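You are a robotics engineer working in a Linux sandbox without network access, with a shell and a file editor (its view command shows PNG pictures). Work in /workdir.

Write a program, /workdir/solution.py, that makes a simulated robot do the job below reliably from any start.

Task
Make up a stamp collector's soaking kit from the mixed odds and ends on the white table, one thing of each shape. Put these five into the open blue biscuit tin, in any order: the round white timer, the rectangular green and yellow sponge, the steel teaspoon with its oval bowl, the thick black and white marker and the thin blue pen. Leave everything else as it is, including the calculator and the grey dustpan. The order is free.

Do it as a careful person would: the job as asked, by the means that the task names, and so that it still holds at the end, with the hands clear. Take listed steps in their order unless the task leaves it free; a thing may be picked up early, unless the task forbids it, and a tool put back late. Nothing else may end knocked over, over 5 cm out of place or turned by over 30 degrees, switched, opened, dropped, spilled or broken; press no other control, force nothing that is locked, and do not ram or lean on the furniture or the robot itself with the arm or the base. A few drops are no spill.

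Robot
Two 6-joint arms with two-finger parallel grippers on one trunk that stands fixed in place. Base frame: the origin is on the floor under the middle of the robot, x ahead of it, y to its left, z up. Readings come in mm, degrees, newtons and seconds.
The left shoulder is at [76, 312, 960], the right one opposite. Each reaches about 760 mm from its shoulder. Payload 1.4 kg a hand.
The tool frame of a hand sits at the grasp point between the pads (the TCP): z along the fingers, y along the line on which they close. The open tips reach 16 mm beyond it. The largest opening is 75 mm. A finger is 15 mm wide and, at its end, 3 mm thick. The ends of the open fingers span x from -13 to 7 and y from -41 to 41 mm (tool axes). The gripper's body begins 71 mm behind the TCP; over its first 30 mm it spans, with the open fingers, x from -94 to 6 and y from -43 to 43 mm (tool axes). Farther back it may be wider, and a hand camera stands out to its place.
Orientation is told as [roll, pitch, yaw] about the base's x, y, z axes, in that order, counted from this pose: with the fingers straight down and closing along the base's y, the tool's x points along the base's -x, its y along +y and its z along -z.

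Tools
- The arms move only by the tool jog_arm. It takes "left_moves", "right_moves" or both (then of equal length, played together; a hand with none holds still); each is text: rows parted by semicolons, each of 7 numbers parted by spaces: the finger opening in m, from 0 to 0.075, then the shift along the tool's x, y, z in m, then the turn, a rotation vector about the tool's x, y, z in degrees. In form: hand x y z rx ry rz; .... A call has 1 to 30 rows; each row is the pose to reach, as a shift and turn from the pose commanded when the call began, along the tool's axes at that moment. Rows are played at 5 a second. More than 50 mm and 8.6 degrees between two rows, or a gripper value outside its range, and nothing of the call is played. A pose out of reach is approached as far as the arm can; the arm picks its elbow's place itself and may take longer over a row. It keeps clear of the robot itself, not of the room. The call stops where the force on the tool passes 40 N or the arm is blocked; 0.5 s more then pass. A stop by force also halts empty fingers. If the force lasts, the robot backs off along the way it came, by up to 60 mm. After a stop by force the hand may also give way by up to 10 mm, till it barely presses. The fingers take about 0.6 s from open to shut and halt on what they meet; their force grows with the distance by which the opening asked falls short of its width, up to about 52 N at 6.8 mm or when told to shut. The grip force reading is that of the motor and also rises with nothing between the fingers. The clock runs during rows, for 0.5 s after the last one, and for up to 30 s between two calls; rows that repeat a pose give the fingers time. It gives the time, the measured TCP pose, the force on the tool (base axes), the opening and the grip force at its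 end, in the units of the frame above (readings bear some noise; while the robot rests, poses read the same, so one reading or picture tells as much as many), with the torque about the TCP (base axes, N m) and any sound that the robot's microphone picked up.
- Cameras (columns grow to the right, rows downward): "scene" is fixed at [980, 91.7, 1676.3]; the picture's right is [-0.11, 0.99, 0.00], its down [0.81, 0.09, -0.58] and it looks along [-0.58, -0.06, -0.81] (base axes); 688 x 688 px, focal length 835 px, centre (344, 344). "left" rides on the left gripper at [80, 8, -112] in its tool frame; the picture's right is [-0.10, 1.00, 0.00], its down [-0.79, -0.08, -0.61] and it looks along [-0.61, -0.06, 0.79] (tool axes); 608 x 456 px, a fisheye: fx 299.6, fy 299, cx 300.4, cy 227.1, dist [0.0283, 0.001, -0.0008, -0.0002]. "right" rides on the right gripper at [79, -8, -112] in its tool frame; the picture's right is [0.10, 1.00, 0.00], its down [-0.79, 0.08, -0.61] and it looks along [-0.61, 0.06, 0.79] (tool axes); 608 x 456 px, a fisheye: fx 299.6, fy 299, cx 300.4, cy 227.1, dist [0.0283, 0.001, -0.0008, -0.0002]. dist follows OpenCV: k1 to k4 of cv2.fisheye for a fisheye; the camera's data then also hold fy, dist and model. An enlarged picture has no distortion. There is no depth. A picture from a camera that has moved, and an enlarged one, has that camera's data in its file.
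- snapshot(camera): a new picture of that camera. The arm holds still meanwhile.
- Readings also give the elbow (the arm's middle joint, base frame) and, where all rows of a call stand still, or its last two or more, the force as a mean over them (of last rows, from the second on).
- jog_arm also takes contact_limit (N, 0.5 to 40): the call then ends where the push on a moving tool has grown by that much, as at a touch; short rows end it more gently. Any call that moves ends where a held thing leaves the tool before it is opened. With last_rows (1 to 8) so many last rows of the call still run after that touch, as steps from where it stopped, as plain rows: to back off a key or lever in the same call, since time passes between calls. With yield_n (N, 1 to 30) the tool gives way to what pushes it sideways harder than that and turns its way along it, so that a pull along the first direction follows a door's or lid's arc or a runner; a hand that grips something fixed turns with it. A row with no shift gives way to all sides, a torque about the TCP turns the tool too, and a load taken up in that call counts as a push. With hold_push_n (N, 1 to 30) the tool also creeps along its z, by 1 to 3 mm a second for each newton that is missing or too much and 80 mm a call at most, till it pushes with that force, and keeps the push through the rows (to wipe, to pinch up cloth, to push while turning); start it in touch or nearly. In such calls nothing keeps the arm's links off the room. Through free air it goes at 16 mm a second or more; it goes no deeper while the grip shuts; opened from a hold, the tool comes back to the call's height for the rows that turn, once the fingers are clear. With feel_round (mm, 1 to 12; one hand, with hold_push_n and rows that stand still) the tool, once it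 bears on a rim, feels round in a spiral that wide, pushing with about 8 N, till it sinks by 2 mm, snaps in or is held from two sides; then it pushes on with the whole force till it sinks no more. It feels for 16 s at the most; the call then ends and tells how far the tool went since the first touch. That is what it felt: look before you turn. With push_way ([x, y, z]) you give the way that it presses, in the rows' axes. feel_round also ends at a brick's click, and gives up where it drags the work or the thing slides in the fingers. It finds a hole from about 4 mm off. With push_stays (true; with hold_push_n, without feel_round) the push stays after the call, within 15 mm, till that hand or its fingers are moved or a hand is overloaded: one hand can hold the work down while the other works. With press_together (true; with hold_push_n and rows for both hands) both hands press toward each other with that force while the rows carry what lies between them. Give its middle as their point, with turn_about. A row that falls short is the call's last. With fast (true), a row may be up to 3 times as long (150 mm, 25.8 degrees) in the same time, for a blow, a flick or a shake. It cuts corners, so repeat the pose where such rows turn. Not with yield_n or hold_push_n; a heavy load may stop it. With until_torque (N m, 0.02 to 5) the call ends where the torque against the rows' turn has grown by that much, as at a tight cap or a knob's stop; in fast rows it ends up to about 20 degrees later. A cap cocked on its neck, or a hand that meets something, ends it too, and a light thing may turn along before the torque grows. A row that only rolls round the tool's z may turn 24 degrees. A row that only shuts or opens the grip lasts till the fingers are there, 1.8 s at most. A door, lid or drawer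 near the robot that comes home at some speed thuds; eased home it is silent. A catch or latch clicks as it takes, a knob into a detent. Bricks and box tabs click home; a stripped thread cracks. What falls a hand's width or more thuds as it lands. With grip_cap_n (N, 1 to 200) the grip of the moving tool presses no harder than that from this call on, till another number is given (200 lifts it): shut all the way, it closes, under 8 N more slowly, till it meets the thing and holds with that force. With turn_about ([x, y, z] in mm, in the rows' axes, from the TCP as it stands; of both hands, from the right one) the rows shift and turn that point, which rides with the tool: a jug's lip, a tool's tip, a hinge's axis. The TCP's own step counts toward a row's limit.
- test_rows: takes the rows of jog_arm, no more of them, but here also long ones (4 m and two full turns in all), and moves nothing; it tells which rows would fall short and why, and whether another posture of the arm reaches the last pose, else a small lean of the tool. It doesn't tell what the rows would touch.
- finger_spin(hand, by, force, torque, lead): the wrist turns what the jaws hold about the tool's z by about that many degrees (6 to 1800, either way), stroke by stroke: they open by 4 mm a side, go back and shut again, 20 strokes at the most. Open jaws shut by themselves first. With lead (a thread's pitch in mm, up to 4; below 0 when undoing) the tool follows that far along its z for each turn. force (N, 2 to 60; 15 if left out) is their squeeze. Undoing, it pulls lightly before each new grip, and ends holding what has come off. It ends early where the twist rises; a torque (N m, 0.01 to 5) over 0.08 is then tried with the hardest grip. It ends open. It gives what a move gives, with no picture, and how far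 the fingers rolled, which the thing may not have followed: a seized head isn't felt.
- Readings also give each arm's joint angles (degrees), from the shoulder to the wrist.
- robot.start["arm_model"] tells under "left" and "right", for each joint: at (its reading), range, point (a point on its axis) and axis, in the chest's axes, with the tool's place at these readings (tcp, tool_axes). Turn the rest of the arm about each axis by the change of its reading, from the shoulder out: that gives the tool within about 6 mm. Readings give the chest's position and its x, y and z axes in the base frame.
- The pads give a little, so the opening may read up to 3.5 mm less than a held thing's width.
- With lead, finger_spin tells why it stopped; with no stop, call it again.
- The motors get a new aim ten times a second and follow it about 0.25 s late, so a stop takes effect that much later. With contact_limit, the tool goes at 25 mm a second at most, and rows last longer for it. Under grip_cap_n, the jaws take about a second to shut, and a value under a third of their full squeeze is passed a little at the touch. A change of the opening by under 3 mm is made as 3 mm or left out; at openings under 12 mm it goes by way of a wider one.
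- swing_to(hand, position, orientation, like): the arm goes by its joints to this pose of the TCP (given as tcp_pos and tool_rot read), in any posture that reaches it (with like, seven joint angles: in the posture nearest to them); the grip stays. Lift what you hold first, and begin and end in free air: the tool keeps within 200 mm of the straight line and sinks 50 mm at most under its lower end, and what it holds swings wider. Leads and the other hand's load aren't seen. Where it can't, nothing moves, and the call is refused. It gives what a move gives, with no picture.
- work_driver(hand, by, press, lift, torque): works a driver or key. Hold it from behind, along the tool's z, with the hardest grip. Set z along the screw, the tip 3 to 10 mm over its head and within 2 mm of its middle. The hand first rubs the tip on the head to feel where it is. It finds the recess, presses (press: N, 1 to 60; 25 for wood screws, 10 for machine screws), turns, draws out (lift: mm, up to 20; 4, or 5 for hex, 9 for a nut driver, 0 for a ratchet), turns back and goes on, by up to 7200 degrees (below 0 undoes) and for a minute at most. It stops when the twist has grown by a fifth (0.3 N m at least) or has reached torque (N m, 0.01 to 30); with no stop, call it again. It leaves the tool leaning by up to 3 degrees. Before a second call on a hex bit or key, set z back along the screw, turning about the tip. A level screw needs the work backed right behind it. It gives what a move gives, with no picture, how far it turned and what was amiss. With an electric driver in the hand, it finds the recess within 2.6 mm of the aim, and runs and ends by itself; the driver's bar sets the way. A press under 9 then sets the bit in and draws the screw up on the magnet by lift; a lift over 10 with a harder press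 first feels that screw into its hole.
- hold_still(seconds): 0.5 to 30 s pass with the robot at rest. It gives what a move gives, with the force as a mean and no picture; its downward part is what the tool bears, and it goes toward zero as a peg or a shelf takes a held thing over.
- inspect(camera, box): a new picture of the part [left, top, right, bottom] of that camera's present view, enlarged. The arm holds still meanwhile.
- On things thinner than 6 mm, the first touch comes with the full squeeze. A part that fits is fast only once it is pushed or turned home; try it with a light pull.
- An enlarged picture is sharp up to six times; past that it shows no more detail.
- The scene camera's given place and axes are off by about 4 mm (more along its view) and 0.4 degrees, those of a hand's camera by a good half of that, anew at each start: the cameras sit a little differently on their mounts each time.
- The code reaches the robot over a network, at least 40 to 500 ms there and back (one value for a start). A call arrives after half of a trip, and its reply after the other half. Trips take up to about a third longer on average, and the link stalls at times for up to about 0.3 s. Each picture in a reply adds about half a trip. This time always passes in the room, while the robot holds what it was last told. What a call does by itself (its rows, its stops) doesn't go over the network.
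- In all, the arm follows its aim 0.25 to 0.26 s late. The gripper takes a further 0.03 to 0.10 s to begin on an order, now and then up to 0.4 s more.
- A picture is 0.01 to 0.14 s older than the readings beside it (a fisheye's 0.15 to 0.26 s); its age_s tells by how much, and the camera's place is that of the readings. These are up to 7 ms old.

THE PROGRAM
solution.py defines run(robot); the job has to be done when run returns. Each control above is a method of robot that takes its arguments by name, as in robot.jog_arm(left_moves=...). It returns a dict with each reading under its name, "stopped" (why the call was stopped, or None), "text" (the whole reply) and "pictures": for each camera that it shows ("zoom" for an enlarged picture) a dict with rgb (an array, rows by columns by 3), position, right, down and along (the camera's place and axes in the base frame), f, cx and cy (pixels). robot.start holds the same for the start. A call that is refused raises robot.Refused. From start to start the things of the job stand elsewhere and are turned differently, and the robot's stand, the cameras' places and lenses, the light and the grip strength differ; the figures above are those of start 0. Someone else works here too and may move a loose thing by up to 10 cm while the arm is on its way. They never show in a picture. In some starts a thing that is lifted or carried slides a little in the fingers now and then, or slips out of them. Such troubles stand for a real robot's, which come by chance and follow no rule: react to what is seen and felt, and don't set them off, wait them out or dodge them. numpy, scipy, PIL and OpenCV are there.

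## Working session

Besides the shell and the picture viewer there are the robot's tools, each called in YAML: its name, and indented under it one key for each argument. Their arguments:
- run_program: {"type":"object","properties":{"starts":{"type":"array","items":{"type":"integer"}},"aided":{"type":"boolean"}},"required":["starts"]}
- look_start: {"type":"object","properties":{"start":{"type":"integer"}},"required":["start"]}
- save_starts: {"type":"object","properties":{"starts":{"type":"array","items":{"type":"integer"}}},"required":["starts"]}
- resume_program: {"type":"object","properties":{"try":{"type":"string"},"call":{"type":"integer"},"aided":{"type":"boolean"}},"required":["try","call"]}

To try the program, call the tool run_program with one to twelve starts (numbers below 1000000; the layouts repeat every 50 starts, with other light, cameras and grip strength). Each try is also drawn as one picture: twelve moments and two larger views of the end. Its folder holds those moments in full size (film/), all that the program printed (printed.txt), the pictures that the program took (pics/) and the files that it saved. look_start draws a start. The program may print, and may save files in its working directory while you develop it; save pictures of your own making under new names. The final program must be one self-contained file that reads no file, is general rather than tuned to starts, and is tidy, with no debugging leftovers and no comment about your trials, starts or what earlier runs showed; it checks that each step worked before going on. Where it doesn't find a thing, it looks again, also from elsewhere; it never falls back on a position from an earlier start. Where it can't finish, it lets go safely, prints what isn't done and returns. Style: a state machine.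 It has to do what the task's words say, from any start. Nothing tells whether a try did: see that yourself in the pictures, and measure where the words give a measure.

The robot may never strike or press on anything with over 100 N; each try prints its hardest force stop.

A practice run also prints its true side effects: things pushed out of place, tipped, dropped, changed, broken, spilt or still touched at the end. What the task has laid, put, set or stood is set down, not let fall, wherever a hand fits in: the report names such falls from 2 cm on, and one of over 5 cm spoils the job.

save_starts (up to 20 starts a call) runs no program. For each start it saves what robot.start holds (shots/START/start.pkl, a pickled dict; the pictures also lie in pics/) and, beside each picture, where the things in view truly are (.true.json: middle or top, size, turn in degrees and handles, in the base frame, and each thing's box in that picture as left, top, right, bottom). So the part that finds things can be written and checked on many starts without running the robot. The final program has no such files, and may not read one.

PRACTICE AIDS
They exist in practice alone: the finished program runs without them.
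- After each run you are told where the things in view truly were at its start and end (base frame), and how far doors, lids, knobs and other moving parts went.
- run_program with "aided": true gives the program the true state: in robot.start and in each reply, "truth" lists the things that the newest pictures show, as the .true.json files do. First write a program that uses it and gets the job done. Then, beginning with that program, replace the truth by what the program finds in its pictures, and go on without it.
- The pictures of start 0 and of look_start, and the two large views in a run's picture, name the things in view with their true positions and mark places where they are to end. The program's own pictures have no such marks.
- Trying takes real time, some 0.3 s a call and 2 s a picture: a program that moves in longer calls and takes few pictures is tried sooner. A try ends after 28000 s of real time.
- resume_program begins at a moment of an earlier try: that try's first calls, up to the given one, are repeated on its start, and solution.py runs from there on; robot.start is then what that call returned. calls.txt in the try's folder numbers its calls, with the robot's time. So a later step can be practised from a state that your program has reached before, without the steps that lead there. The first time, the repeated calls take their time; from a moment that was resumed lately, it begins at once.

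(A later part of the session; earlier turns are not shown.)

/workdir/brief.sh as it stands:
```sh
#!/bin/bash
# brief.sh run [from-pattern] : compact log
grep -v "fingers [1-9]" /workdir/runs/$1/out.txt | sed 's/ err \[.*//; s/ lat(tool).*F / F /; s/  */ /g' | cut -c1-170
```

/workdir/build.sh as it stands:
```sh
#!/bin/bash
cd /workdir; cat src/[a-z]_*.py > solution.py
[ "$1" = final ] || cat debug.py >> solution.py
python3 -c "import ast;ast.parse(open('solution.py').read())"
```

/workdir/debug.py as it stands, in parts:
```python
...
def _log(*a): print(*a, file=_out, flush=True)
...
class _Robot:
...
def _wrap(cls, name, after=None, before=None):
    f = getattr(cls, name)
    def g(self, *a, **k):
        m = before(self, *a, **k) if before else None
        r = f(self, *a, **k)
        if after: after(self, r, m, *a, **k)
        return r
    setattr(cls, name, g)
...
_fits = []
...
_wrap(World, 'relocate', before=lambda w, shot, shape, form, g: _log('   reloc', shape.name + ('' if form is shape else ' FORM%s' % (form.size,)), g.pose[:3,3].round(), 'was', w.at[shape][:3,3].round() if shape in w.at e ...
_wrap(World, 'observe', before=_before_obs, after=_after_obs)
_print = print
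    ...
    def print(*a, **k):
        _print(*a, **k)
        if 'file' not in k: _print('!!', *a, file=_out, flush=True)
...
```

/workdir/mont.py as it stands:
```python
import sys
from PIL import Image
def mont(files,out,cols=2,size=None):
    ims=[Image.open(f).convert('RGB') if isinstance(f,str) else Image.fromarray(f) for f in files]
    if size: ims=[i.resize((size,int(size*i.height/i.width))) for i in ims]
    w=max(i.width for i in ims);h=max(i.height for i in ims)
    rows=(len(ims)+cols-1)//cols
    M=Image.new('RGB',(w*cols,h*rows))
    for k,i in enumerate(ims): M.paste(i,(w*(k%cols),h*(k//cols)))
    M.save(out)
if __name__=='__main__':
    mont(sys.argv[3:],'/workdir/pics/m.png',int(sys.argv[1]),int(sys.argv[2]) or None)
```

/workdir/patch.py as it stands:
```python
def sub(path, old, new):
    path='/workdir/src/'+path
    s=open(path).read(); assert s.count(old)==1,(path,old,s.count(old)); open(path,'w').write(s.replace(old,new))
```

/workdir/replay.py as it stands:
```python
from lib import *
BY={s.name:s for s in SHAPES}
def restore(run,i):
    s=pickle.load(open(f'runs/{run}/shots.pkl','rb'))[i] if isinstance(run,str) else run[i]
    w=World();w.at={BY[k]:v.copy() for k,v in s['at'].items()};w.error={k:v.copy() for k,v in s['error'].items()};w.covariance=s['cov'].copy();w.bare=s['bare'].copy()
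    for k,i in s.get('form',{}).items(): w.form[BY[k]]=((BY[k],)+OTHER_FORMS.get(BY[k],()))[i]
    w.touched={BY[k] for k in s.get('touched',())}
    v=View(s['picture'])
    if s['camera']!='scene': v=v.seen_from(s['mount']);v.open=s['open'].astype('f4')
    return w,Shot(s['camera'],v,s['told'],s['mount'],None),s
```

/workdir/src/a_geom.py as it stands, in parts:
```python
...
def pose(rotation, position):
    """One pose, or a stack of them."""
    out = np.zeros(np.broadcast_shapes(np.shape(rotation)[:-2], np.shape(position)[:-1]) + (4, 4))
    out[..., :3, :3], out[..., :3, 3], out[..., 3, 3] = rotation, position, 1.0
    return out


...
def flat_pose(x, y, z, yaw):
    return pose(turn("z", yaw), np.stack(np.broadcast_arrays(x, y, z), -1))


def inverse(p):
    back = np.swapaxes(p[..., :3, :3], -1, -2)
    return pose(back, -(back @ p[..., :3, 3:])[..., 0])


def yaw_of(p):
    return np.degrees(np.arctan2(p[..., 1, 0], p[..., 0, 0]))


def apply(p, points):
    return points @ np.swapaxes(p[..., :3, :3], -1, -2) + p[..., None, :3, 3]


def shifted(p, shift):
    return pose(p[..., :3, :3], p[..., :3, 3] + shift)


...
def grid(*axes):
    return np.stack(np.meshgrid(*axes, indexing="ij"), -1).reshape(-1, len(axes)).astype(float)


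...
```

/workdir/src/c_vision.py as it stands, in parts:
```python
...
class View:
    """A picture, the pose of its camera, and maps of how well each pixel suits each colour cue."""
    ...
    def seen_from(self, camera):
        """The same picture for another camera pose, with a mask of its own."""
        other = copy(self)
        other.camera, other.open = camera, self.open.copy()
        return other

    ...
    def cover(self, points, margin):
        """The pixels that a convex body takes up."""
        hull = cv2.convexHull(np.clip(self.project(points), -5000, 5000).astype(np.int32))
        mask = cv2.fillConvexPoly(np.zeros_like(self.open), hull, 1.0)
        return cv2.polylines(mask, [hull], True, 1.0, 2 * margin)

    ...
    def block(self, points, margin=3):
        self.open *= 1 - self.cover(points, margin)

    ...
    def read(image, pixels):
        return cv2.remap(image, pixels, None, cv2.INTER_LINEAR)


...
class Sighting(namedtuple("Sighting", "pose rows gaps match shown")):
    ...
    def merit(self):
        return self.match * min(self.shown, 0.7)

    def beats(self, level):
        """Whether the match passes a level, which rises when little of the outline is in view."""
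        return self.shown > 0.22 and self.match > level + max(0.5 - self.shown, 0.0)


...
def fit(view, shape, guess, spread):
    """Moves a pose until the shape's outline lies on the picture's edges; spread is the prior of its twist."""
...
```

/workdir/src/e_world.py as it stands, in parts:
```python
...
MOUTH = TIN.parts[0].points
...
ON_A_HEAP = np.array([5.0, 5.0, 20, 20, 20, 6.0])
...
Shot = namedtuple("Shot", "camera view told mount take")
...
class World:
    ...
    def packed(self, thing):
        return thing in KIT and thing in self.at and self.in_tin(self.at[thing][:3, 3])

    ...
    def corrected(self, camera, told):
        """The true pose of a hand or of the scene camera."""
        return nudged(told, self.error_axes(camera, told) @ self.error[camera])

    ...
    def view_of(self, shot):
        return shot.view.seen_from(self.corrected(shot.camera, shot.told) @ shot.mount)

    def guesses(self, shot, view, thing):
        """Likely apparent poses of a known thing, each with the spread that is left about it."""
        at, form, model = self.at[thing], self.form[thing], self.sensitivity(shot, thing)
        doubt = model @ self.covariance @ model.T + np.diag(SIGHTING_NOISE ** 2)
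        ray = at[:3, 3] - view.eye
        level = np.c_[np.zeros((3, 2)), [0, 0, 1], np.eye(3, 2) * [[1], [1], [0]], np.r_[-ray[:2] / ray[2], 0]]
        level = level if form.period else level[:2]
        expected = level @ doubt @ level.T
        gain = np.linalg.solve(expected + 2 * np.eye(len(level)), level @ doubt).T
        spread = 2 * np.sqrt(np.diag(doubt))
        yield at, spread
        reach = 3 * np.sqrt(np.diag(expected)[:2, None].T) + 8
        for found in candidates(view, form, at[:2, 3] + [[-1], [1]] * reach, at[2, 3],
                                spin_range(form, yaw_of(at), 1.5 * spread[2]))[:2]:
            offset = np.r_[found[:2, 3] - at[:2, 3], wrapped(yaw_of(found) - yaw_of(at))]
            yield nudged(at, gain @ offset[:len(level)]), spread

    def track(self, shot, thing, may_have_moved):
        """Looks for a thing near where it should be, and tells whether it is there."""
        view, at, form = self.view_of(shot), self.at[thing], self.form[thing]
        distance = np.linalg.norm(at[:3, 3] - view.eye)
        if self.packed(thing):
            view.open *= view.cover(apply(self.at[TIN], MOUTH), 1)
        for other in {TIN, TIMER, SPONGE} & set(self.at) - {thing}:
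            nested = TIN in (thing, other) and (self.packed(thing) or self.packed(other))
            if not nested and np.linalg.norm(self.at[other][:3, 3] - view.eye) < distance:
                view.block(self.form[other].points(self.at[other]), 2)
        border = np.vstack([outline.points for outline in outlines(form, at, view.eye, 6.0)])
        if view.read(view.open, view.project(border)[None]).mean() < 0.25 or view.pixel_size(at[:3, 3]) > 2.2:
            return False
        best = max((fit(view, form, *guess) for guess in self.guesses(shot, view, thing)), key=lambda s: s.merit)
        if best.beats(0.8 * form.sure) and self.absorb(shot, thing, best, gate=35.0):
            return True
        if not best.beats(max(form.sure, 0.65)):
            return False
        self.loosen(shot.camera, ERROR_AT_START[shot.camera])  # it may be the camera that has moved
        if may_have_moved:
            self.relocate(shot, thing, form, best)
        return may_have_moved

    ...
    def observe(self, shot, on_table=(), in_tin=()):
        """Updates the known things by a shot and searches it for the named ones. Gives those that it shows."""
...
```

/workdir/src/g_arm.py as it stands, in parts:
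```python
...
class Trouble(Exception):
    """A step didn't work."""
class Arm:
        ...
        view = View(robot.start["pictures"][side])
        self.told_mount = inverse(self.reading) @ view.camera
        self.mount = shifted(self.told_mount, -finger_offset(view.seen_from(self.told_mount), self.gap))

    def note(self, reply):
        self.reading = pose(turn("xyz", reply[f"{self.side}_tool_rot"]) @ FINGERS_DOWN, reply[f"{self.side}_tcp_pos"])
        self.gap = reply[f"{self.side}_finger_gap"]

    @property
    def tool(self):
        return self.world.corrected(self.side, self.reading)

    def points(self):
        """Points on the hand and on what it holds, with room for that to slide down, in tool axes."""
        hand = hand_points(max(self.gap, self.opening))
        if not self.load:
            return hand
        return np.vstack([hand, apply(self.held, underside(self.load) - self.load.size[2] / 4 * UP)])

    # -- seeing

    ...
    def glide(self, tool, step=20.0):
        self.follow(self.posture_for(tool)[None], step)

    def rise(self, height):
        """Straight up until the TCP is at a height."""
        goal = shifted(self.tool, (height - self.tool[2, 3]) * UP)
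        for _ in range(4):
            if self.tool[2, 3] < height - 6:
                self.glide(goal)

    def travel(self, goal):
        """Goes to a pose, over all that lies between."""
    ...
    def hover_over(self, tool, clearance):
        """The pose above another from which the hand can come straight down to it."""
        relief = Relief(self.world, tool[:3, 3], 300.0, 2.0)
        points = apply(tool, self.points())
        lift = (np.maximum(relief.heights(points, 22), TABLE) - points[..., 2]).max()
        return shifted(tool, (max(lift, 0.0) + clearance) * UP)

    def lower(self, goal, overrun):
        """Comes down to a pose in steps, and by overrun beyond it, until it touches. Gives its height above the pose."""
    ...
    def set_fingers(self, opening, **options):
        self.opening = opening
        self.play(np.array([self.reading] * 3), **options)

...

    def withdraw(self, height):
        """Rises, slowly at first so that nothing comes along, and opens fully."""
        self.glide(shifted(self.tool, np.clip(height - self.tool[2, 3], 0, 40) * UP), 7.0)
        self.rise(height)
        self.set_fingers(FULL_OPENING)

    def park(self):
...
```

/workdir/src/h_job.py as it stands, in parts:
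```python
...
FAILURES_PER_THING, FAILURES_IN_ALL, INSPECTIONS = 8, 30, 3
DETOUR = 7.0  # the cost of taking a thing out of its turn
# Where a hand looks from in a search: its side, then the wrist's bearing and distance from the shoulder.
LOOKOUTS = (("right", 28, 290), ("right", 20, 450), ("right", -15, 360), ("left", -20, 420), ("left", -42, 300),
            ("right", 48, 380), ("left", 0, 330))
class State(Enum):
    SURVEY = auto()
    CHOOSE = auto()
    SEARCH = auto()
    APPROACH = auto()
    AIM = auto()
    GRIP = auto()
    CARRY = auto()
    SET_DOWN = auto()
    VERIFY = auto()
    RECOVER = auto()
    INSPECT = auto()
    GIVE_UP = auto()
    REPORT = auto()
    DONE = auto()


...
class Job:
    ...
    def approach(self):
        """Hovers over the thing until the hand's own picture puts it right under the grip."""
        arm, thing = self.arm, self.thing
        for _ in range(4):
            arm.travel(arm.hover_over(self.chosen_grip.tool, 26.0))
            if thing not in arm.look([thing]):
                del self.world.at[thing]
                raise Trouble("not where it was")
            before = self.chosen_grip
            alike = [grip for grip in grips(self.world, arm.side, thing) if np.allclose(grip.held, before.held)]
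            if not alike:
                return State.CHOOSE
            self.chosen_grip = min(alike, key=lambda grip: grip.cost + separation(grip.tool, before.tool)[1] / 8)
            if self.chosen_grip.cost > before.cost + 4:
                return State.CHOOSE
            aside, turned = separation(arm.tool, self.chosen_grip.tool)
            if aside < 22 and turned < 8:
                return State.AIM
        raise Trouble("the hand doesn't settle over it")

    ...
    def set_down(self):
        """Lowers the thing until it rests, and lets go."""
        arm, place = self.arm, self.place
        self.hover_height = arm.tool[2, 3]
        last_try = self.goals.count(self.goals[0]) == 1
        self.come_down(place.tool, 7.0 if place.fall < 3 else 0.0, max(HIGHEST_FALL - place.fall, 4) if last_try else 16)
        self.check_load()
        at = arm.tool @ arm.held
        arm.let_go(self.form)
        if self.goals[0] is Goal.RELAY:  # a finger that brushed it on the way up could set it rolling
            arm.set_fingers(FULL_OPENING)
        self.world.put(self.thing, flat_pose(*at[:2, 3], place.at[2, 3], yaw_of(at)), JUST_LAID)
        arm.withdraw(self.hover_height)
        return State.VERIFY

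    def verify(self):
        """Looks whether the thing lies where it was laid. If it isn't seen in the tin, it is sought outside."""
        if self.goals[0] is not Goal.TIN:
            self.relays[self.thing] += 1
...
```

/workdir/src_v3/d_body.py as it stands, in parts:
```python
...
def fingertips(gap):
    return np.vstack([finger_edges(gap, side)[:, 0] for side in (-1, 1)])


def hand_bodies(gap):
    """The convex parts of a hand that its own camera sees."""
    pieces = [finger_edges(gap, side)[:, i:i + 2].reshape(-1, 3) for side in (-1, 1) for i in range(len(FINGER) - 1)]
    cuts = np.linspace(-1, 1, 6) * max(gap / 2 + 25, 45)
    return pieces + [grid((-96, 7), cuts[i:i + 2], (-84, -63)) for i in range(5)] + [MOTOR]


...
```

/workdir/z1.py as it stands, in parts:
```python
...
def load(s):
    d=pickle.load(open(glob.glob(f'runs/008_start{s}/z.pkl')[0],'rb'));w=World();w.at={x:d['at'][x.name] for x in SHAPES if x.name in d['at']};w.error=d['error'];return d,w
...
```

View /workdir/pics/m.png

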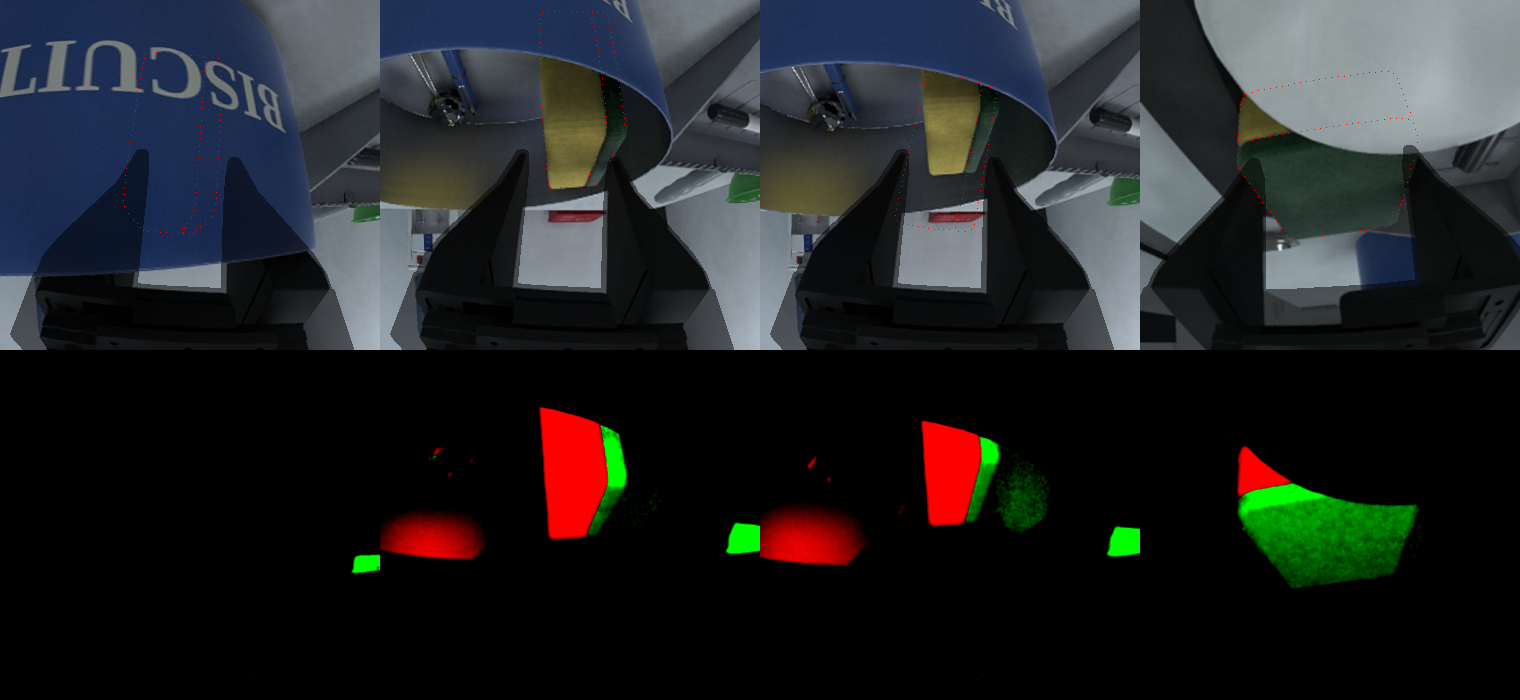

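```bash
cd /workdir && python3 - <<'E'
from patch import sub
sub('e_world.py','''    def track(self, shot, thing, may_have_moved):
        """Looks for a thing near where it should be, and tells whether it is there."""
        view, at, form = self.view_of(shot), self.at[thing], self.form[thing]
        distance = np.linalg.norm(at[:3, 3] - view.eye)
        if self.packed(thing):
            view.open *= view.cover(apply(self.at[TIN], MOUTH), 1)
        for other in {TIN, TIMER, SPONGE} & set(self.at) - {thing}:
            nested = TIN in (thing, other) and (self.packed(thing) or self.packed(other))
            if not nested and np.linalg.norm(self.at[other][:3, 3] - view.eye) < distance:
                view.block(self.form[other].points(self.at[other]), 2)
        border''','''    def hangs(self, shot, thing, lift):
        """Whether a thing appears lifted by about some height, rather than where it lay."""
        view, at, form = self.view_toward(shot, thing), self.at[thing], self.form[thing]
        guesses = shifted(at, grid((-6, 6), (-6, 6), (0, lift)))
        best = max((fit(view, form, guess, ON_A_HEAP) for guess in guesses), key=lambda s: s.merit)
        return best.beats(0.8 * form.sure) and best.pose[2, 3] - at[2, 3] > 0.55 * lift

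    def track(self, shot, thing, may_have_moved):
        """Looks for a thing near where it should be, and tells whether it is there."""
        view, at, form = self.view_toward(shot, thing), self.at[thing], self.form[thing]
        border''')
sub('e_world.py','''    def guesses(self, shot, view, thing):''','''    def view_toward(self, shot, thing):
        """The view with what stands in front of a known thing masked out."""
        view = self.view_of(shot)
        distance = np.linalg.norm(self.at[thing][:3, 3] - view.eye)
        if self.packed(thing):
            view.open *= view.cover(apply(self.at[TIN], MOUTH), 1)
        for other in {TIN, TIMER, SPONGE} & set(self.at) - {thing}:
            nested = TIN in (thing, other) and (self.packed(thing) or self.packed(other))
            if not nested and np.linalg.norm(self.at[other][:3, 3] - view.eye) < distance:
                view.block(self.form[other].points(self.at[other]), 2)
        return view

    def guesses(self, shot, view, thing):''')
E
cat > t_snag.py <<'E'
from replay import *
_f=fit; L=[]
def test(run, look, keep, side):
    S=pickle.load(open(f'runs/{run}/shots.pkl','rb')); w,shot,s=restore(S,look)
    form=w.form[SPONGE]; held=s['held']; mount=s['mount']
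    told_mount=inverse(s['told'])@View(s['picture']).camera
    K=pickle.load(open(f'runs/{keep}/keep.pkl','rb'))
    for tag,pic,gap,tr in K:
        v=View(pic); told=v.camera@inverse(told_mount); tool=w.corrected(side,told); v=v.seen_from(mount)
        for b in hand_bodies(gap): v.block(b)
        shot=Shot(side,v,told,mount,None); at=w.at[SPONGE]
        lift=apply(tool,fingertips(gap))[:,2].min()-at[2,3]-form.size[2]
        if lift<8: continue
        view=w.view_toward(shot,SPONGE)
        fs=[fit(view,form,g,ON_A_HEAP) for g in shifted(at, grid((-6, 6), (-6, 6), (0, lift+3)))]
        print(tag,'tips above top %.0f'%lift,w.hangs(shot,SPONGE,lift+3),'true',tr[0][2]-K[0][3][0][2], [('%.2f/%.1f:%.0f'%(f.match,f.shown,f.pose[2,3]-at[2,3])) for f in fs])
test('020_start109',23,'025_start109','right')
test('020_start105',20,'026_start105','left')
test('020_start105',20,'027_start105','left')
E
python3 t_snag.py
```

```text
up65 tips above top 9 True true 18.0 ['0.77/0.5:17', '0.79/0.5:18', '0.74/0.6:15', '0.78/0.5:18', '0.69/0.6:15', '0.79/0.6:17', '0.69/0.6:15', '0.78/0.5:18']
up85 tips above top 25 False true 0.0 ['0.86/0.6:0', '0.92/0.6:2', '0.86/0.6:0', '0.93/0.6:2', '0.85/0.6:-0', '0.92/0.6:2', '0.85/0.6:-0', '0.92/0.6:2']
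up65 tips above top 16 False true 1.0 ['0.96/0.9:2', '0.96/0.9:2', '0.96/0.9:2', '0.96/0.9:2', '0.96/0.9:2', '0.96/0.9:2', '0.96/0.9:2', '0.96/0.9:2']
up70 tips above top 14 False true 1.0 ['0.94/0.9:2', '0.94/0.9:2', '0.94/0.9:2', '0.94/0.9:2', '0.94/0.9:2', '0.94/0.9:2', '0.94/0.9:2', '0.94/0.9:2']
up66 tips above top 21 True true 29.0 ['0.56/1.0:10', '0.92/0.9:29', '0.12/1.0:1', '0.92/0.9:29', '0.92/0.9:29', '0.92/0.9:29', '0.92/0.9:29', '0.92/0.9:29']
```

```bash
cd /workdir && python3 - <<'E'
from patch import sub
sub('g_arm.py','''    def withdraw(self, height):
        """Rises, slowly at first so that nothing comes along, and opens fully."""
        self.glide(shifted(self.tool, np.clip(height - self.tool[2, 3], 0, 40) * UP), 7.0)
        self.rise(height)
        self.set_fingers(FULL_OPENING)
''','''    def ease_up(self, height):
        """Rises, slowly at first so that nothing comes along."""
        self.glide(shifted(self.tool, np.clip(height - self.tool[2, 3], 0, 40) * UP), 7.0)
        self.rise(height)

    def withdraw(self, height):
        self.ease_up(height)
        self.set_fingers(FULL_OPENING)
''')
sub('g_arm.py','''    def points(self):''','''    @property
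    def tip_height(self):
        return apply(self.tool, fingertips(self.gap))[:, 2].min()

    def points(self):''')
sub('h_job.py','''    SET_DOWN = auto()
''','''    SET_DOWN = auto()
    SHED = auto()
''')
sub('h_job.py','''        arm.withdraw(self.hover_height)
        return State.VERIFY

    def verify(self):
        """Looks whether the thing lies where it was laid. If it isn't seen in the tin, it is sought outside."""
''','''        return State.SHED if self.thing is SPONGE else State.VERIFY

    def shed(self):
        """Lifts the fingertips just clear of a soft thing. If it has caught on one of them, it is lowered again."""
        arm, low = self.arm, self.arm.tool
        top = self.place.at[2, 3] + self.form.size[2]
        for _ in range(5):
            arm.ease_up(arm.tool[2, 3] + top + 24 - arm.tip_height)
            if not self.world.hangs(arm.shot(), self.thing, arm.tip_height + PAD[2] - top):
                return State.VERIFY
            arm.lower(low, 0.0)
        raise Trouble("it hangs on a finger")

    def verify(self):
        """Draws back and looks whether the thing lies where it was laid. If it isn't in the tin, it is sought outside."""
        self.arm.withdraw(self.hover_height)
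''')
sub('h_job.py','if last_try else 16)','if last_try else 10)')
sub('h_job.py','''            arm.travel(arm.hover_over(self.chosen_grip.tool, 26.0))
''','''            hover = arm.hover_over(self.chosen_grip.tool, 26.0 + 20 * min(self.failures[thing], 2))
            arm.travel(shifted(hover, max(LOWEST_EYE - (hover @ arm.mount)[2, 3], 0.0) * UP))
''')
sub('h_job.py','''DETOUR = 7.0  # the cost of taking a thing out of its turn
''','''DETOUR = 7.0  # the cost of taking a thing out of its turn
LOWEST_EYE = TABLE + 105  # from lower down, a hand's camera sees flat things too much from the side
''')
sub('c_vision.py','min(self.shown, 0.7)','min(self.shown, 0.5 + 0.3 * self.shown)')
sub('e_world.py','''    def guesses(self, shot, view, thing):
        """Likely apparent poses of a known thing, each with the spread that is left about it."""''','''    def guesses(self, shot, view, thing, reversible):
        """Likely apparent poses of a known thing, each with the spread that is left about it."""''')
sub('e_world.py','''        yield at, spread
''','''        yield at, spread
        if reversible and form in (PEN, MARKER):
            yield at @ flat_pose(2 * form.parts[0].points[:, 0].mean(), 0.0, 0.0, 180), spread
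''')
sub('e_world.py','''        best = max((fit(view, form, *guess) for guess in self.guesses(shot, view, thing)), key=lambda s: s.merit)''','''        guesses = self.guesses(shot, view, thing, may_have_moved)
        best = max((fit(view, form, *guess) for guess in guesses), key=lambda s: s.merit)''')
E
./brief.sh 020_start101 | sed -n 1,60p | cut -c1-230
```

```text
[0] SURVEY teaspoon
 reloc biscuit tin [ 621. -117. 750.] was None 0.92/1.0 
 reloc sponge [570. 87. 751.] was None 0.98/1.0 
 reloc timer [592. 192. 750.] was None 0.99/1.0 
 reloc marker [654. 132. 750.] was None 0.97/1.0 
 reloc dustpan [657. 133. 750.] was None 0.56/1.0 
 look#0 scene -jar 0.71/1.0 +bisc0.93/1.0 +spon0.98/1.0 +time0.99/1.0 +mark0.97/1.0 -pen0.62/1.0 +dust0.56/1.0
 reloc teaspoon [ 427. -136. 750.] was None 0.63/1.0 zoom
 look#1 right +bisc0.85/0.7 +teas0.66/0.9
 look#2 left +spon0.88/0.6 -jar 0.39/1.0
[1] CHOOSE teaspoon
 grip teaspoon right cost 0.7 TIN xyz [ 427. -139. 766.] post [13. 32. 66.] slack 143 bank 0 open 34
[1] APPROACH teaspoon
 look#3 right +bisc0.81/0.4 +teas0.83/1.0
[4] AIM teaspoon
 lower 3/0 -> left 0.1 F [5.0, 0.1, -1.9]
 look#4 right +bisc0.84/0.6 +spon0.66/0.4 +teas0.75/1.0
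[6] GRIP teaspoon
 lower 5/9 7/7 5/4 4/4 1/4 0/4 -> left 0.2 F [-2.1, -1.4, 5.1]
 fingers 0.0 -> 5.6 force 28.3 moved [-1.2 0.6 -0.4]
 held [ 0.2 -1.1 0.1 -0.5 0. 0.9] match 0.91 shown 0.60 n 9 gap 5.6
 look#5 right +bisc0.83/0.6 -spon0.57/0.8 +time0.92/0.5
[16] CARRY teaspoon
 held [0. 0. 0. 0. 0. 0.] match 0.29 shown 0.64 n 9 gap 5.6
 look#6 right +bisc0.70/0.7 +spon0.76/0.5 +time0.90/0.5 +mark0.57/0.6 +dust0.65/0.6
 place cost 1.4 fall 2 [ -2. -46. 0.] xyz [ 631. -158. 772.] post [34. -9. 8.] slack 40
[20] SET_DOWN teaspoon
 lower 14/16 18/16 13/16 15/16 18/16 12/11 7/7 3/4 5/4 1/4 1/4 -> left -0.8 F [-9.5, -3.7, 4.0]
[35] VERIFY teaspoon
 look#7 right +bisc0.68/0.8 +spon0.80/0.4 +time0.95/0.4 +mark0.56/0.6 +dust0.61/0.5 +teas0.87/0.8
[36] CHOOSE teaspoon
[36] SEARCH pen
 look#8 scene +bisc0.91/1.0 +spon0.99/1.0 +time0.97/1.0 +mark0.97/1.0 +dust0.56/1.0 +teas0.57/0.8 -jar 0.69/1.0 -pen0.64/1.0
 reloc pen [ 633. -398. 750.] was None 0.71/1.0 zoom
 look#9 right +bisc0.85/0.8 +spon0.71/0.7 +mark0.56/0.5 +dust0.79/0.8 -jar 0.22/1.0 +pen0.74/1.0
[41] CHOOSE pen
 grip pen right cost 0.3 TIN xyz [ 619. -397. 767.] post [28. 2. 3.] slack 38 bank 0 open 34
[41] APPROACH pen
 reloc pen [ 658. -327. 748.] was [ 627. -398. 750.] 0.94/0.7 
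 look#10 right +bisc0.64/0.3 +pen0.96/0.7
[44] CHOOSE pen
 grip pen right cost 0.4 TIN xyz [ 653. -327. 766.] post [34. -3. -5.] slack 29 bank 0 open 34
[44] APPROACH pen
 look#11 right +bisc0.69/0.3 +pen0.50/1.0
[46] AIM pen
 lower -0/0 1/3 -0/2 7/2 -> left -5.0 F [9.2, -0.7, -0.3]
 look#12 right +bisc0.69/0.3 +pen0.53/1.0
[51] GRIP pen
 lower 1/6 9/6 1/4 3/4 5/4 -0/2 0/2 0/2 -> left -2.7 F [5.1, -0.3, 4.5]
 fingers 0.0 -> 11.3 force 26.1 moved [0.5 1. 0.1]
 held [-0.3 -0. -1.4 -0.2 -0.7 0.1] match 0.67 shown 0.57 n 9 gap 11.3
 look#13 right +bisc0.80/0.3
[63] CARRY pen
 held [ 0.1 0.7 0.2 0.4 -0.3 0.2] match 0.70 shown 0.57 n 9 gap 11.3
 look#14 right +bisc0.79/0.6 +spon0.84/0.8 +time0.89/0.7 +mark0.59/0.7 +dust0.66/0.7 +teas0.47/0.7
 place cost 0.4 fall 0 [ 2. -22. 0.] xyz [ 621. -133. 771.] post [35. 2. 2.] slack 44
[66] SET_DOWN pen
 lower -0/0 12/16 3/16 15/16 8/16 23/16 12/16 14/16 13/12 2/7 2/6 2/5 -0/4 0/4 0/4 -2/-18 -> left 11.6 F [-7.6, -2.0, 1.7]
[86] VERIFY pen
 reloc pen [ 596. -108. 754.] was [ 620. -135. 754.] 0.93/0.8 
```

```bash
cd /workdir && cat > t_pen.py <<'E'
from replay import *
S=pickle.load(open('runs/020_start101/shots.pkl','rb'))
for i in (10,11,12):
    w,shot,s=restore(S,i); b=w.at[PEN].copy()
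    seen=w.observe(shot,[PEN])
    print(i,[t.name for t in seen],b[:3,3],yaw_of(b),'->',w.at[PEN][:3,3],yaw_of(w.at[PEN]))
E
python3 t_pen.py; grep -o "pen middle[^;]*" runs/020_start101/*.txt | head; ./brief.sh 020_start120 | grep -n -B12 -A6 '!!' | cut -c1-230 | head -120
```

```text
10 ['biscuit tin', 'pen'] [ 634.7 -398.9  749.8] 173.17349356400905 -> [ 616.1 -320.6  749. ] 172.41664072553644
11 ['biscuit tin', 'pen'] [ 657.9 -327.5  749.5] -8.118957493318062 -> [ 607.2 -318.6  749.9] 171.63567552675892
12 ['biscuit tin', 'pen'] [ 658.3 -327.6  749.5] -8.507279023676958 -> [ 602.6 -320.5  750. ] 171.68831760078774
8- reloc dustpan [689. 161. 749.] was None 0.55/1.0 
9- look#0 scene +jar 0.43/0.6 +bisc0.79/1.0 +spon0.95/1.0 +time0.98/1.0 +mark0.90/1.0 +pen0.89/1.0 +dust0.55/1.0
10- look#1 right -teas0.72/1.0
11- look#2 left -teas0.59/1.0
12-[1] CHOOSE teaspoon
13-[1] SEARCH teaspoon
14- reloc teaspoon [ 482. -105. 750.] was None 0.73/1.0 zoom
15- look#3 scene +bisc0.79/1.0 +spon0.95/1.0 +time0.99/1.0 +mark0.91/1.0 +pen0.89/1.0 +dust0.56/1.0 +teas0.73/1.0
16-[4] CHOOSE teaspoon
17- grip teaspoon right cost 1.8 TIN xyz [477. -98. 765.] post [ -7. -46. -99.] slack 50 bank 0 open 34
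18-[4] APPROACH teaspoon
19- look#4 right +bisc0.72/0.6 +pen0.96/0.8 -teas0.53/1.0
20:!! approach, teaspoon: not where it was
21-[8] RECOVER teaspoon
22- look#5 right -bisc0.89/1.0 +pen0.94/1.0 -teas0.51/0.6
23-[16] CHOOSE teaspoon
24-[16] SEARCH teaspoon
25- reloc teaspoon [499. -61. 750.] was None 0.86/1.0 zoom
26- look#6 scene +bisc0.80/1.0 +spon0.95/1.0 +time0.98/1.0 +mark0.91/1.0 +pen0.85/1.0 +dust0.56/1.0 +teas0.86/1.0
--
80-[118] CARRY sponge
81- held [ 1.4 -0.5 -3.3 5.2 0.3 11.1] match 0.51 shown 0.82 n 11 gap 45.8
82- look#21 left +bisc0.85/0.4 +time0.95/1.0 +mark0.54/0.9 +dust0.70/0.4
83- place cost 1.0 fall 0 RELAY xyz [508. -28. 786.] post [21. 18. 33.] slack 33
84-[122] SET_DOWN sponge
85- lower 5/0 2/7 7/7 4/4 5/4 1/4 2/4 -> left -2.3 F [-3.6, 2.6, 2.0]
86-[134] VERIFY sponge
87- look#22 left -bisc0.42/0.2 +spon0.97/1.0 +time0.98/1.0 +mark0.54/0.6 +dust0.85/0.5
88-[135] CHOOSE sponge
89- grip sponge right cost 1.1 TIN xyz [509. -28. 775.] post [ 37. -30. -34.] slack 117 bank 0 open 75
90-[137] APPROACH sponge
91- look#23 right +bisc0.91/0.7 -spon0.00/0.0 +time0.99/1.0 +mark0.55/0.9 +dust0.69/0.7 -spon*0.34/0.5
92:!! approach, sponge: not where it was
93-[139] RECOVER sponge
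94- look#24 right +bisc0.95/0.9 +time0.92/1.0 +mark0.63/0.9 +dust0.65/0.9 -spon0.25/0.7 -spon*0.22/1.0
95-[145] CHOOSE sponge
96-[145] SEARCH sponge
97- look#25 scene +bisc0.80/1.0 +time0.99/1.0 +mark0.91/1.0 +pen0.90/1.0 +dust0.55/1.0 -teas0.27/1.0 -spon0.16/0.7
98- look#26 right +bisc0.98/0.7 +mark0.56/0.9 +dust0.79/0.8 -spon0.29/0.6 -spon*0.16/1.0
--
143-[235] VERIFY sponge
144- look#40 right +bisc0.96/0.5 +spon0.93/0.4 +time0.97/1.0 +mark0.62/1.0 +pen0.84/0.4 +dust0.58/0.6 -teas0.31/0.3
145-[236] CHOOSE sponge
146- grip marker left cost 4.6 RELAY xyz [677. 165. 773.] post [ 32. 5. -76.] slack 24 bank 32 open 38
147-[237] APPROACH marker
148- look#41 left +bisc0.53/0.4 +time1.00/1.0 +mark0.94/1.0 +dust0.85/0.7
149-[240] AIM marker
150- lower 8/0 7/16 23/16 4/9 10/8 0/4 9/4 -> left -0.6 F [-9.5, 3.1, 1.1]
151- look#42 left +time1.00/1.0 +mark0.82/0.9 +dust0.83/0.5
152-[248] GRIP marker
153- lower 8/11 6/8 6/5 4/4 0/4 0/4 -> left 3.2 F [-0.8, 0.2, 2.1]
154- fingers 0.0 -> 0.0 force 0.0 moved [ 3.5 -0.5 2.6]
155:!! grip, marker: not held: the fingers stand at 0 mm
156-[257] RECOVER marker
157- fingers 0.0 -> 0.0 force 0.0 moved [-0.1 -0. -0.2]
158- reloc marker [719. 165. 753.] was None 0.85/1.0 
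159- look#43 left +bisc0.70/0.5 +time1.00/1.0 +dust0.88/0.8 +mark0.85/1.0
160-[263] CHOOSE marker
161- grip timer left cost 0.2 RELAY xyz [619. 224. 776.] post [28. 0. 0.] slack 39 bank 0 open 75
--
194-[332] CARRY marker
195- held [ 0.1 -0.2 0.3 2.3 0.1 2.5] match 0.64 shown 0.67 n 9 gap 15.9
196- look#54 left +dust0.52/0.7
197- place cost 4.0 fall 0 RELAY xyz [463. 111. 770.] post [ -4. 21. 101.] slack 45
198-[337] SET_DOWN marker
199- lower 7/10 8/7 4/4 2/4 1/4 1/4 -> left 0.9 F [3.1, -1.6, 5.3]
200-[348] VERIFY marker
201- look#55 left -time0.70/0.3 +mark0.81/1.0 +dust0.58/0.7
202-[349] CHOOSE marker
203- grip marker right cost 1.5 TIN xyz [460. 89. 765.] post [41. 23. 25.] slack 95 bank 0 open 38
204-[351] APPROACH marker
205- look#56 right -mark0.60/0.8 +dust0.68/0.7
206:!! approach, marker: not where it was
207-[355] RECOVER marker
208- look#57 right +dust0.62/0.9 -mark0.25/1.0
209-[361] CHOOSE marker
210-[361] SEARCH marker
211- reloc marker [475. 112. 750.] was None 0.94/1.0 
212- look#58 scene +bisc0.80/1.0 +spon0.98/1.0 +time0.82/1.0 +pen0.90/1.0 +dust0.52/1.0 -teas0.30/1.0 +mark0.94/1.0
--
249- place cost 3.4 fall 10 [-22. 26. 33.] xyz [672. -80. 818.] post [46. -2. -2.] slack 18
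250-[428] SET_DOWN timer
251- lower 20/15 18/7 -> left 0.5 F [10.2, 3.2, -2.7]
252-[433] VERIFY timer
253- look#68 right +bisc0.82/0.7 -time0.69/0.7 +mark0.63/0.5 +dust0.41/0.6 -teas0.19/0.6 -time*0.60/0.8 -pen0.43/0.4
254- look#69 scene +bisc0.79/1.0 +spon0.91/0.7 +time0.90/1.0 +mark0.94/0.8 -pen0.75/0.9 +dust0.56/1.0 -teas0.26/1.0 -time*0.50/1.0
255-[435] CHOOSE timer
256-[435] INSPECT timer
257- look#70 right +bisc0.98/0.6 -time0.48/1.0 +dust0.77/0.8 -spon0.33/0.7 -spon*0.12/1.0 -time*0.58/1.0 -mark0.44/1.0 -pen0.16/0.9 -teas0.43/1.0
258- reloc pen [ 702. -109. 755.] was [ 706. -113. 753.] 0.82/0.9 
259- look#71 scene +bisc0.82/1.0 +spon0.94/0.7 +time0.91/1.0 +mark0.89/0.8 +pen0.82/0.9 +dust0.54/1.0 -teas0.34/1.0 -time*0.58/1.0
260-[441] REPORT timer
261:!! All five things are in the tin.
262-cpu 158 s, calls 441
```

```bash
cd /workdir && ./brief.sh 020_start120 | sed -n 95,143p | cut -c1-200; r=runs/020_start120; python3 mont.py 3 560 $r/look022.jpg $r/look023.jpg $r/look024.jpg $r/look025.jpg $r/look056.jpg $r/look057.jpg
```

```text
[145] CHOOSE sponge
[145] SEARCH sponge
 look#25 scene +bisc0.80/1.0 +time0.99/1.0 +mark0.91/1.0 +pen0.90/1.0 +dust0.55/1.0 -teas0.27/1.0 -spon0.16/0.7
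 look#26 right +bisc0.98/0.7 +mark0.56/0.9 +dust0.79/0.8 -spon0.29/0.6 -spon*0.16/1.0
 look#27 right +bisc0.90/0.9 +time0.95/1.0 +mark0.72/1.0 +pen0.91/0.4 +dust0.65/0.6 -teas0.14/0.4 -spon0.26/1.0
 look#28 right +bisc0.93/1.0
 SOUND ['heard: thud']
 look#29 left +bisc0.84/0.8 +time0.93/1.0 +mark0.84/0.7 +dust0.97/0.7 -spon0.26/1.0
 reloc sponge [443. 245. 749.] was None 0.99/0.6 
 look#30 left +bisc0.94/0.5 +time0.95/1.0 +mark0.66/0.7 +dust0.80/1.0 +spon0.99/0.6 -spon*0.42/0.7 -spon*0.28/0.6
[158] CHOOSE sponge
 grip sponge left cost 0.0 RELAY xyz [440. 246. 774.] post [22. -4. -9.] slack 159 bank 0 open 75
[158] APPROACH sponge
 look#31 left +spon1.00/1.0 +time0.97/0.9 +mark0.78/0.5 +dust0.84/0.4
[160] AIM sponge
 lower 0/0 6/9 3/6 5/5 4/4 3/3 -> left -0.0 F [-0.3, 0.2, 2.3]
 look#32 left +spon0.95/1.0 +time0.99/0.9 +mark0.55/0.5
[167] GRIP sponge
 lower 12/13 8/8 5/5 4/4 3/3 -> left -0.4 F [-3.6, -0.1, 1.9]
 fingers 0.0 -> 52.7 force 4.2 moved [ 3. -1. 0.4]
 held [ 0.1 -0.3 -0.3 3.1 0.1 2.4] match 0.89 shown 0.78 n 11 gap 52.2
 look#33 left +bisc0.86/0.3 +time0.97/0.3 +mark0.78/0.5 +dust0.88/0.4
[176] CARRY sponge
 held [ 0.1 -0. -0.2 -0.1 -0.1 0.5] match 0.92 shown 0.78 n 11 gap 52.2
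 look#34 left +mark0.55/0.9 +dust0.37/0.7
 place cost 0.8 fall 0 RELAY xyz [511. -26. 778.] post [20. 9. 23.] slack 28
[180] SET_DOWN sponge
 lower 17/16 11/10 4/5 2/4 1/4 1/4 1/4 1/4 -1/-8 -> left 4.9 F [-1.4, 1.1, 1.5]
[194] VERIFY sponge
 look#35 left +bisc0.93/0.2 +spon0.99/1.0 +time0.95/0.7 +mark0.59/0.8 +dust0.74/0.4
[195] CHOOSE sponge
 grip sponge right cost 1.2 TIN xyz [511. -22. 772.] post [ 31. -36. -45.] slack 90 bank 0 open 75
[197] APPROACH sponge
 look#36 right +bisc0.91/0.7 +spon0.89/1.0 +time0.97/0.7 +mark0.54/0.9 +dust0.54/0.7
[199] AIM sponge
 lower 0/0 4/9 9/7 8/4 -0/2 0/2 3/2 -> left -1.5 F [0.7, 1.0, 1.4]
 look#37 right +bisc0.89/0.7 +spon0.75/1.0 +time0.99/0.7 +mark0.57/0.9 +dust0.42/0.6
[207] GRIP sponge
 lower 11/12 9/8 4/4 2/4 5/4 -> left 0.4 F [1.0, 0.4, 2.0]
 fingers 0.0 -> 53.6 force 4.4 moved [-0.4 0.6 0. ]
 held [ 0.2 8. -0.5 8. -0.1 6.2] match 0.83 shown 0.83 n 11 gap 50.4
 look#38 right +bisc0.67/0.5 +time0.96/0.7 +mark0.56/0.9 +dust0.53/0.6
[216] CARRY sponge
 held [ 0.1 -0.1 -0.2 -0.7 -0.1 1. ] match 0.90 shown 0.78 n 11 gap 50.4
 look#39 right +bisc1.00/0.3 +time0.97/1.0 +mark0.68/0.9 +dust0.55/0.5 -teas0.00/0.0
 place cost 3.3 fall 11 [-2. 26. 0.] xyz [692. -81. 796.] post [52. 20. -0.] slack 17
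[220] SET_DOWN sponge
 lower 6/0 6/16 20/16 12/16 17/16 22/16 4/7 3/5 4/4 5/4 6/2 -> left -4.7 F [-9.0, -1.7, 1.4]
[235] VERIFY sponge
```

View /workdir/pics/m.png

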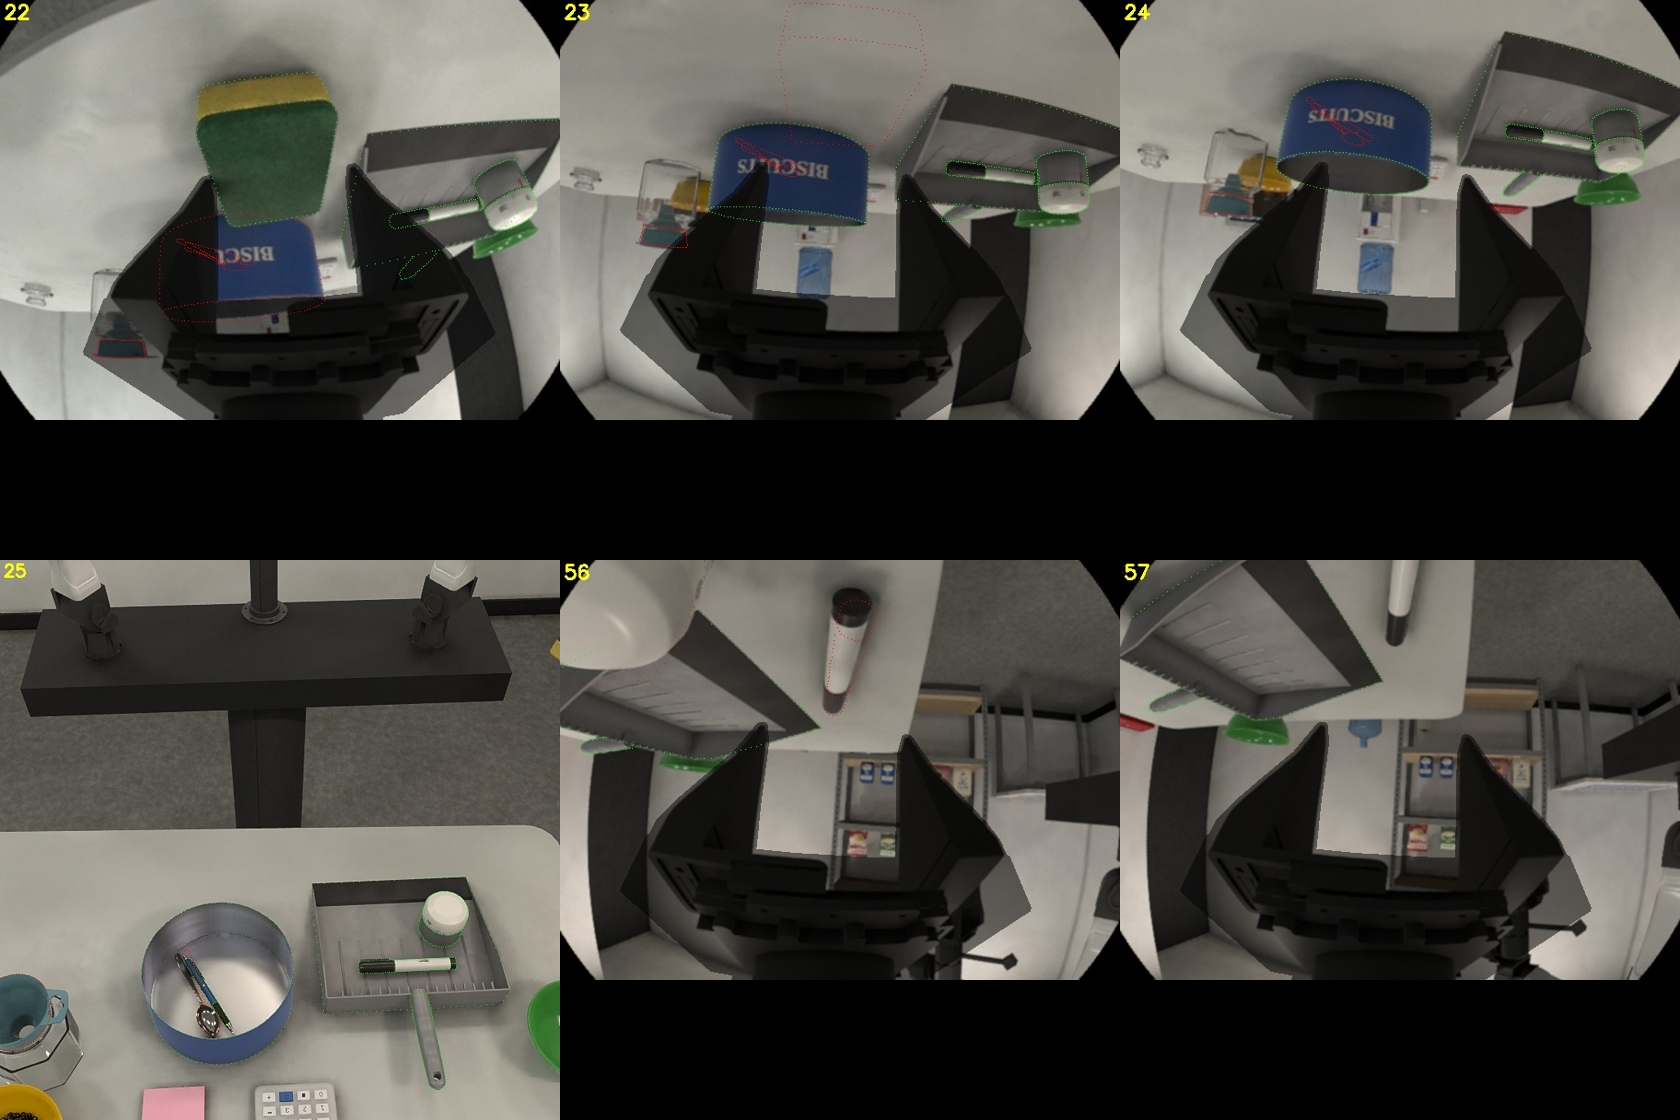

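```bash
cd /workdir && cat > t_pen.py <<'E'
from replay import *
S=pickle.load(open('runs/020_start120/shots.pkl','rb'))
for i in (54,55,56,58,59):
    w,shot,s=restore(S,i); b=w.at.get(MARKER,np.eye(4)).copy()
    print(i, 'eye', w.view_of(shot).eye, 'err', w.error[shot.camera], 'sd', np.sqrt(np.diag(w.covariance)[w.slot[shot.camera]]))
    if MARKER in w.at:
        v=w.view_toward(shot,MARKER)
        for g,sp in w.guesses(shot,v,MARKER,True):
            f=fit(v,MARKER,g,sp); print('   guess',g[:3,3],'%.0f'%yaw_of(g),'->',f.pose[:3,3],'%.0f'%yaw_of(f.pose),'%.2f/%.2f'%(f.match,f.shown))
    try: seen=w.observe(shot,[MARKER])
    except Exception as e: print(e); continue
    print(i,[t.name for t in seen],b[:3,3],yaw_of(b),'->',w.at[MARKER][:3,3] if MARKER in w.at else None,yaw_of(w.at[MARKER]) if MARKER in w.at else None)
E
python3 t_pen.py; ./brief.sh 020_start120 | sed -n 212,225p | cut -c1-200
```

```text
54 eye [421.3   4.5 863.4] err [-1.5  0.9  0.6 -4.2 -1.6 -6.4] sd [1.6 1.6 1.4 6.8 6.7 6.4]
54 ['dustpan'] [0. 0. 0.] 0.0 -> None None
55 eye [418.7   6.3 863.8] err [-1.6 -0.   0.7 -0.8  2.  -4.3] sd [0.8 0.7 0.7 3.2 3.4 3.3]
   guess [465.  113.6 750. ] 72 -> [466.4 113.9 750. ] 72 0.81/1.00
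   guess [495.9 208.9 750. ] -108 -> [500.1 202.9 744.9] -114 0.32/1.00
   guess [468.6 116.3 750.8] 72 -> [466.4 113.9 750. ] 72 0.81/1.00
55 ['dustpan', 'marker'] [465.  113.6 750. ] 72.0412520387412 -> [467.2 111.2 749.7] 72.63393537128678
56 eye [428.8 -38.4 838.4] err [-2.  -0.9 -0.2 -0.5 -2.7 -2.4] sd [2.  2.1 1.7 8.4 8.4 8.2]
   guess [467.2 111.2 749.7] 73 -> [469.3 111.5 752.4] 72 0.39/1.00
   guess [497.1 206.8 746.8] -107 -> [501.1 204.5 745.3] -110 0.08/1.00
   guess [468.2 112.  751.3] 73 -> [469.3 111.5 752.4] 72 0.39/1.00
'NoneType' object is not callable
58 eye [1120.1  -37.6 1623.3] err [-0.1 -0.3 -0.1 -6.2 -0.6 -0.5] sd [0.1 0.2 0.2 2.8 3.3 1.7]
58 ['biscuit tin', 'timer', 'pen', 'dustpan', 'marker', 'sponge'] [0. 0. 0.] 0.0 -> [475.1 112.  749.9] 73.12950422792848
59 eye [438.2 -40.5 844.1] err [-2.  -0.4  0.5 -3.3 -3.3 -6.5] sd [2.1 2.1 1.8 8.7 8.9 8.6]
   guess [475.1 112.  749.9] 73 -> [466.1 110.2 748.5] 73 0.61/1.00
   guess [504.2 207.9 749.7] -107 -> [501.7 214.6 740.6] -110 0.21/1.00
   guess [468.2 113.5 749.4] 73 -> [466.  110.1 748.5] 74 0.61/1.00
   guess [493.2 126.3 775.9] 69 -> [492.8 121.4 776.9] 69 0.03/1.00
59 ['dustpan', 'marker'] [475.1 112.  749.9] 73.12950422792848 -> [472.1 112.4 748. ] 73.57862770446212
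 look#58 scene +bisc0.80/1.0 +spon0.98/1.0 +time0.82/1.0 +pen0.90/1.0 +dust0.52/1.0 -teas0.30/1.0 +mark0.94/1.0
[363] CHOOSE marker
 grip marker right cost 1.5 TIN xyz [468. 89. 765.] post [40. 24. 26.] slack 88 bank 0 open 38
[363] APPROACH marker
 look#59 right +mark0.61/1.0 +dust0.62/0.8
[366] AIM marker
 lower 11/0 0/8 4/8 5/6 8/4 -1/3 3/4 -> left 0.8 F [1.3, 0.9, 2.1]
 look#60 right +time0.90/0.3 -mark0.65/0.8 +dust0.64/0.7
[375] GRIP marker
 lower 14/12 12/7 2/4 -1/4 3/4 2/4 -0/2 0/2 -> left -1.8 F [0.3, 1.5, 4.6]
 fingers 0.0 -> 15.9 force 27.5 moved [ 0.1 -0.4 -0.2]
 held [0. 0. 0. 0. 0. 0.] match 0.33 shown 0.60 n 9 gap 15.6
 look#61 right +dust0.69/0.7
[387] CARRY marker
```

```bash
cd /workdir && python3 - <<'E'
s=open('debug.py').read()
s=s.replace("_wrap(World, 'observe',","""def _after_hangs(w, r, m, shot, thing, lift):
    _log('   hangs', r, 'lift %.0f' % lift, 'at z %.0f' % w.at[thing][2,3], ' '.join('%.2f/%.1f' % f[1:] for f in _fits), 'TRUE %s' % _truth[thing]['centre'] if thing in _truth else '')
    cv2.imwrite('hang%03d.jpg' % _n[0], shot.view.picture['rgb'][..., ::-1], [1, 92])
_wrap(World, 'hangs', before=lambda *a: _fits.clear(), after=_after_hangs)
_wrap(World, 'observe',""")
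open('debug.py','w').write(s)
E
./build.sh; cat brief.sh
```

```text
#!/bin/bash
# brief.sh run [from-pattern] : compact log
grep -v "fingers [1-9]" /workdir/runs/$1/out.txt | sed 's/ err \[.*//; s/ lat(tool).*F / F /; s/  */ /g' | cut -c1-170
```

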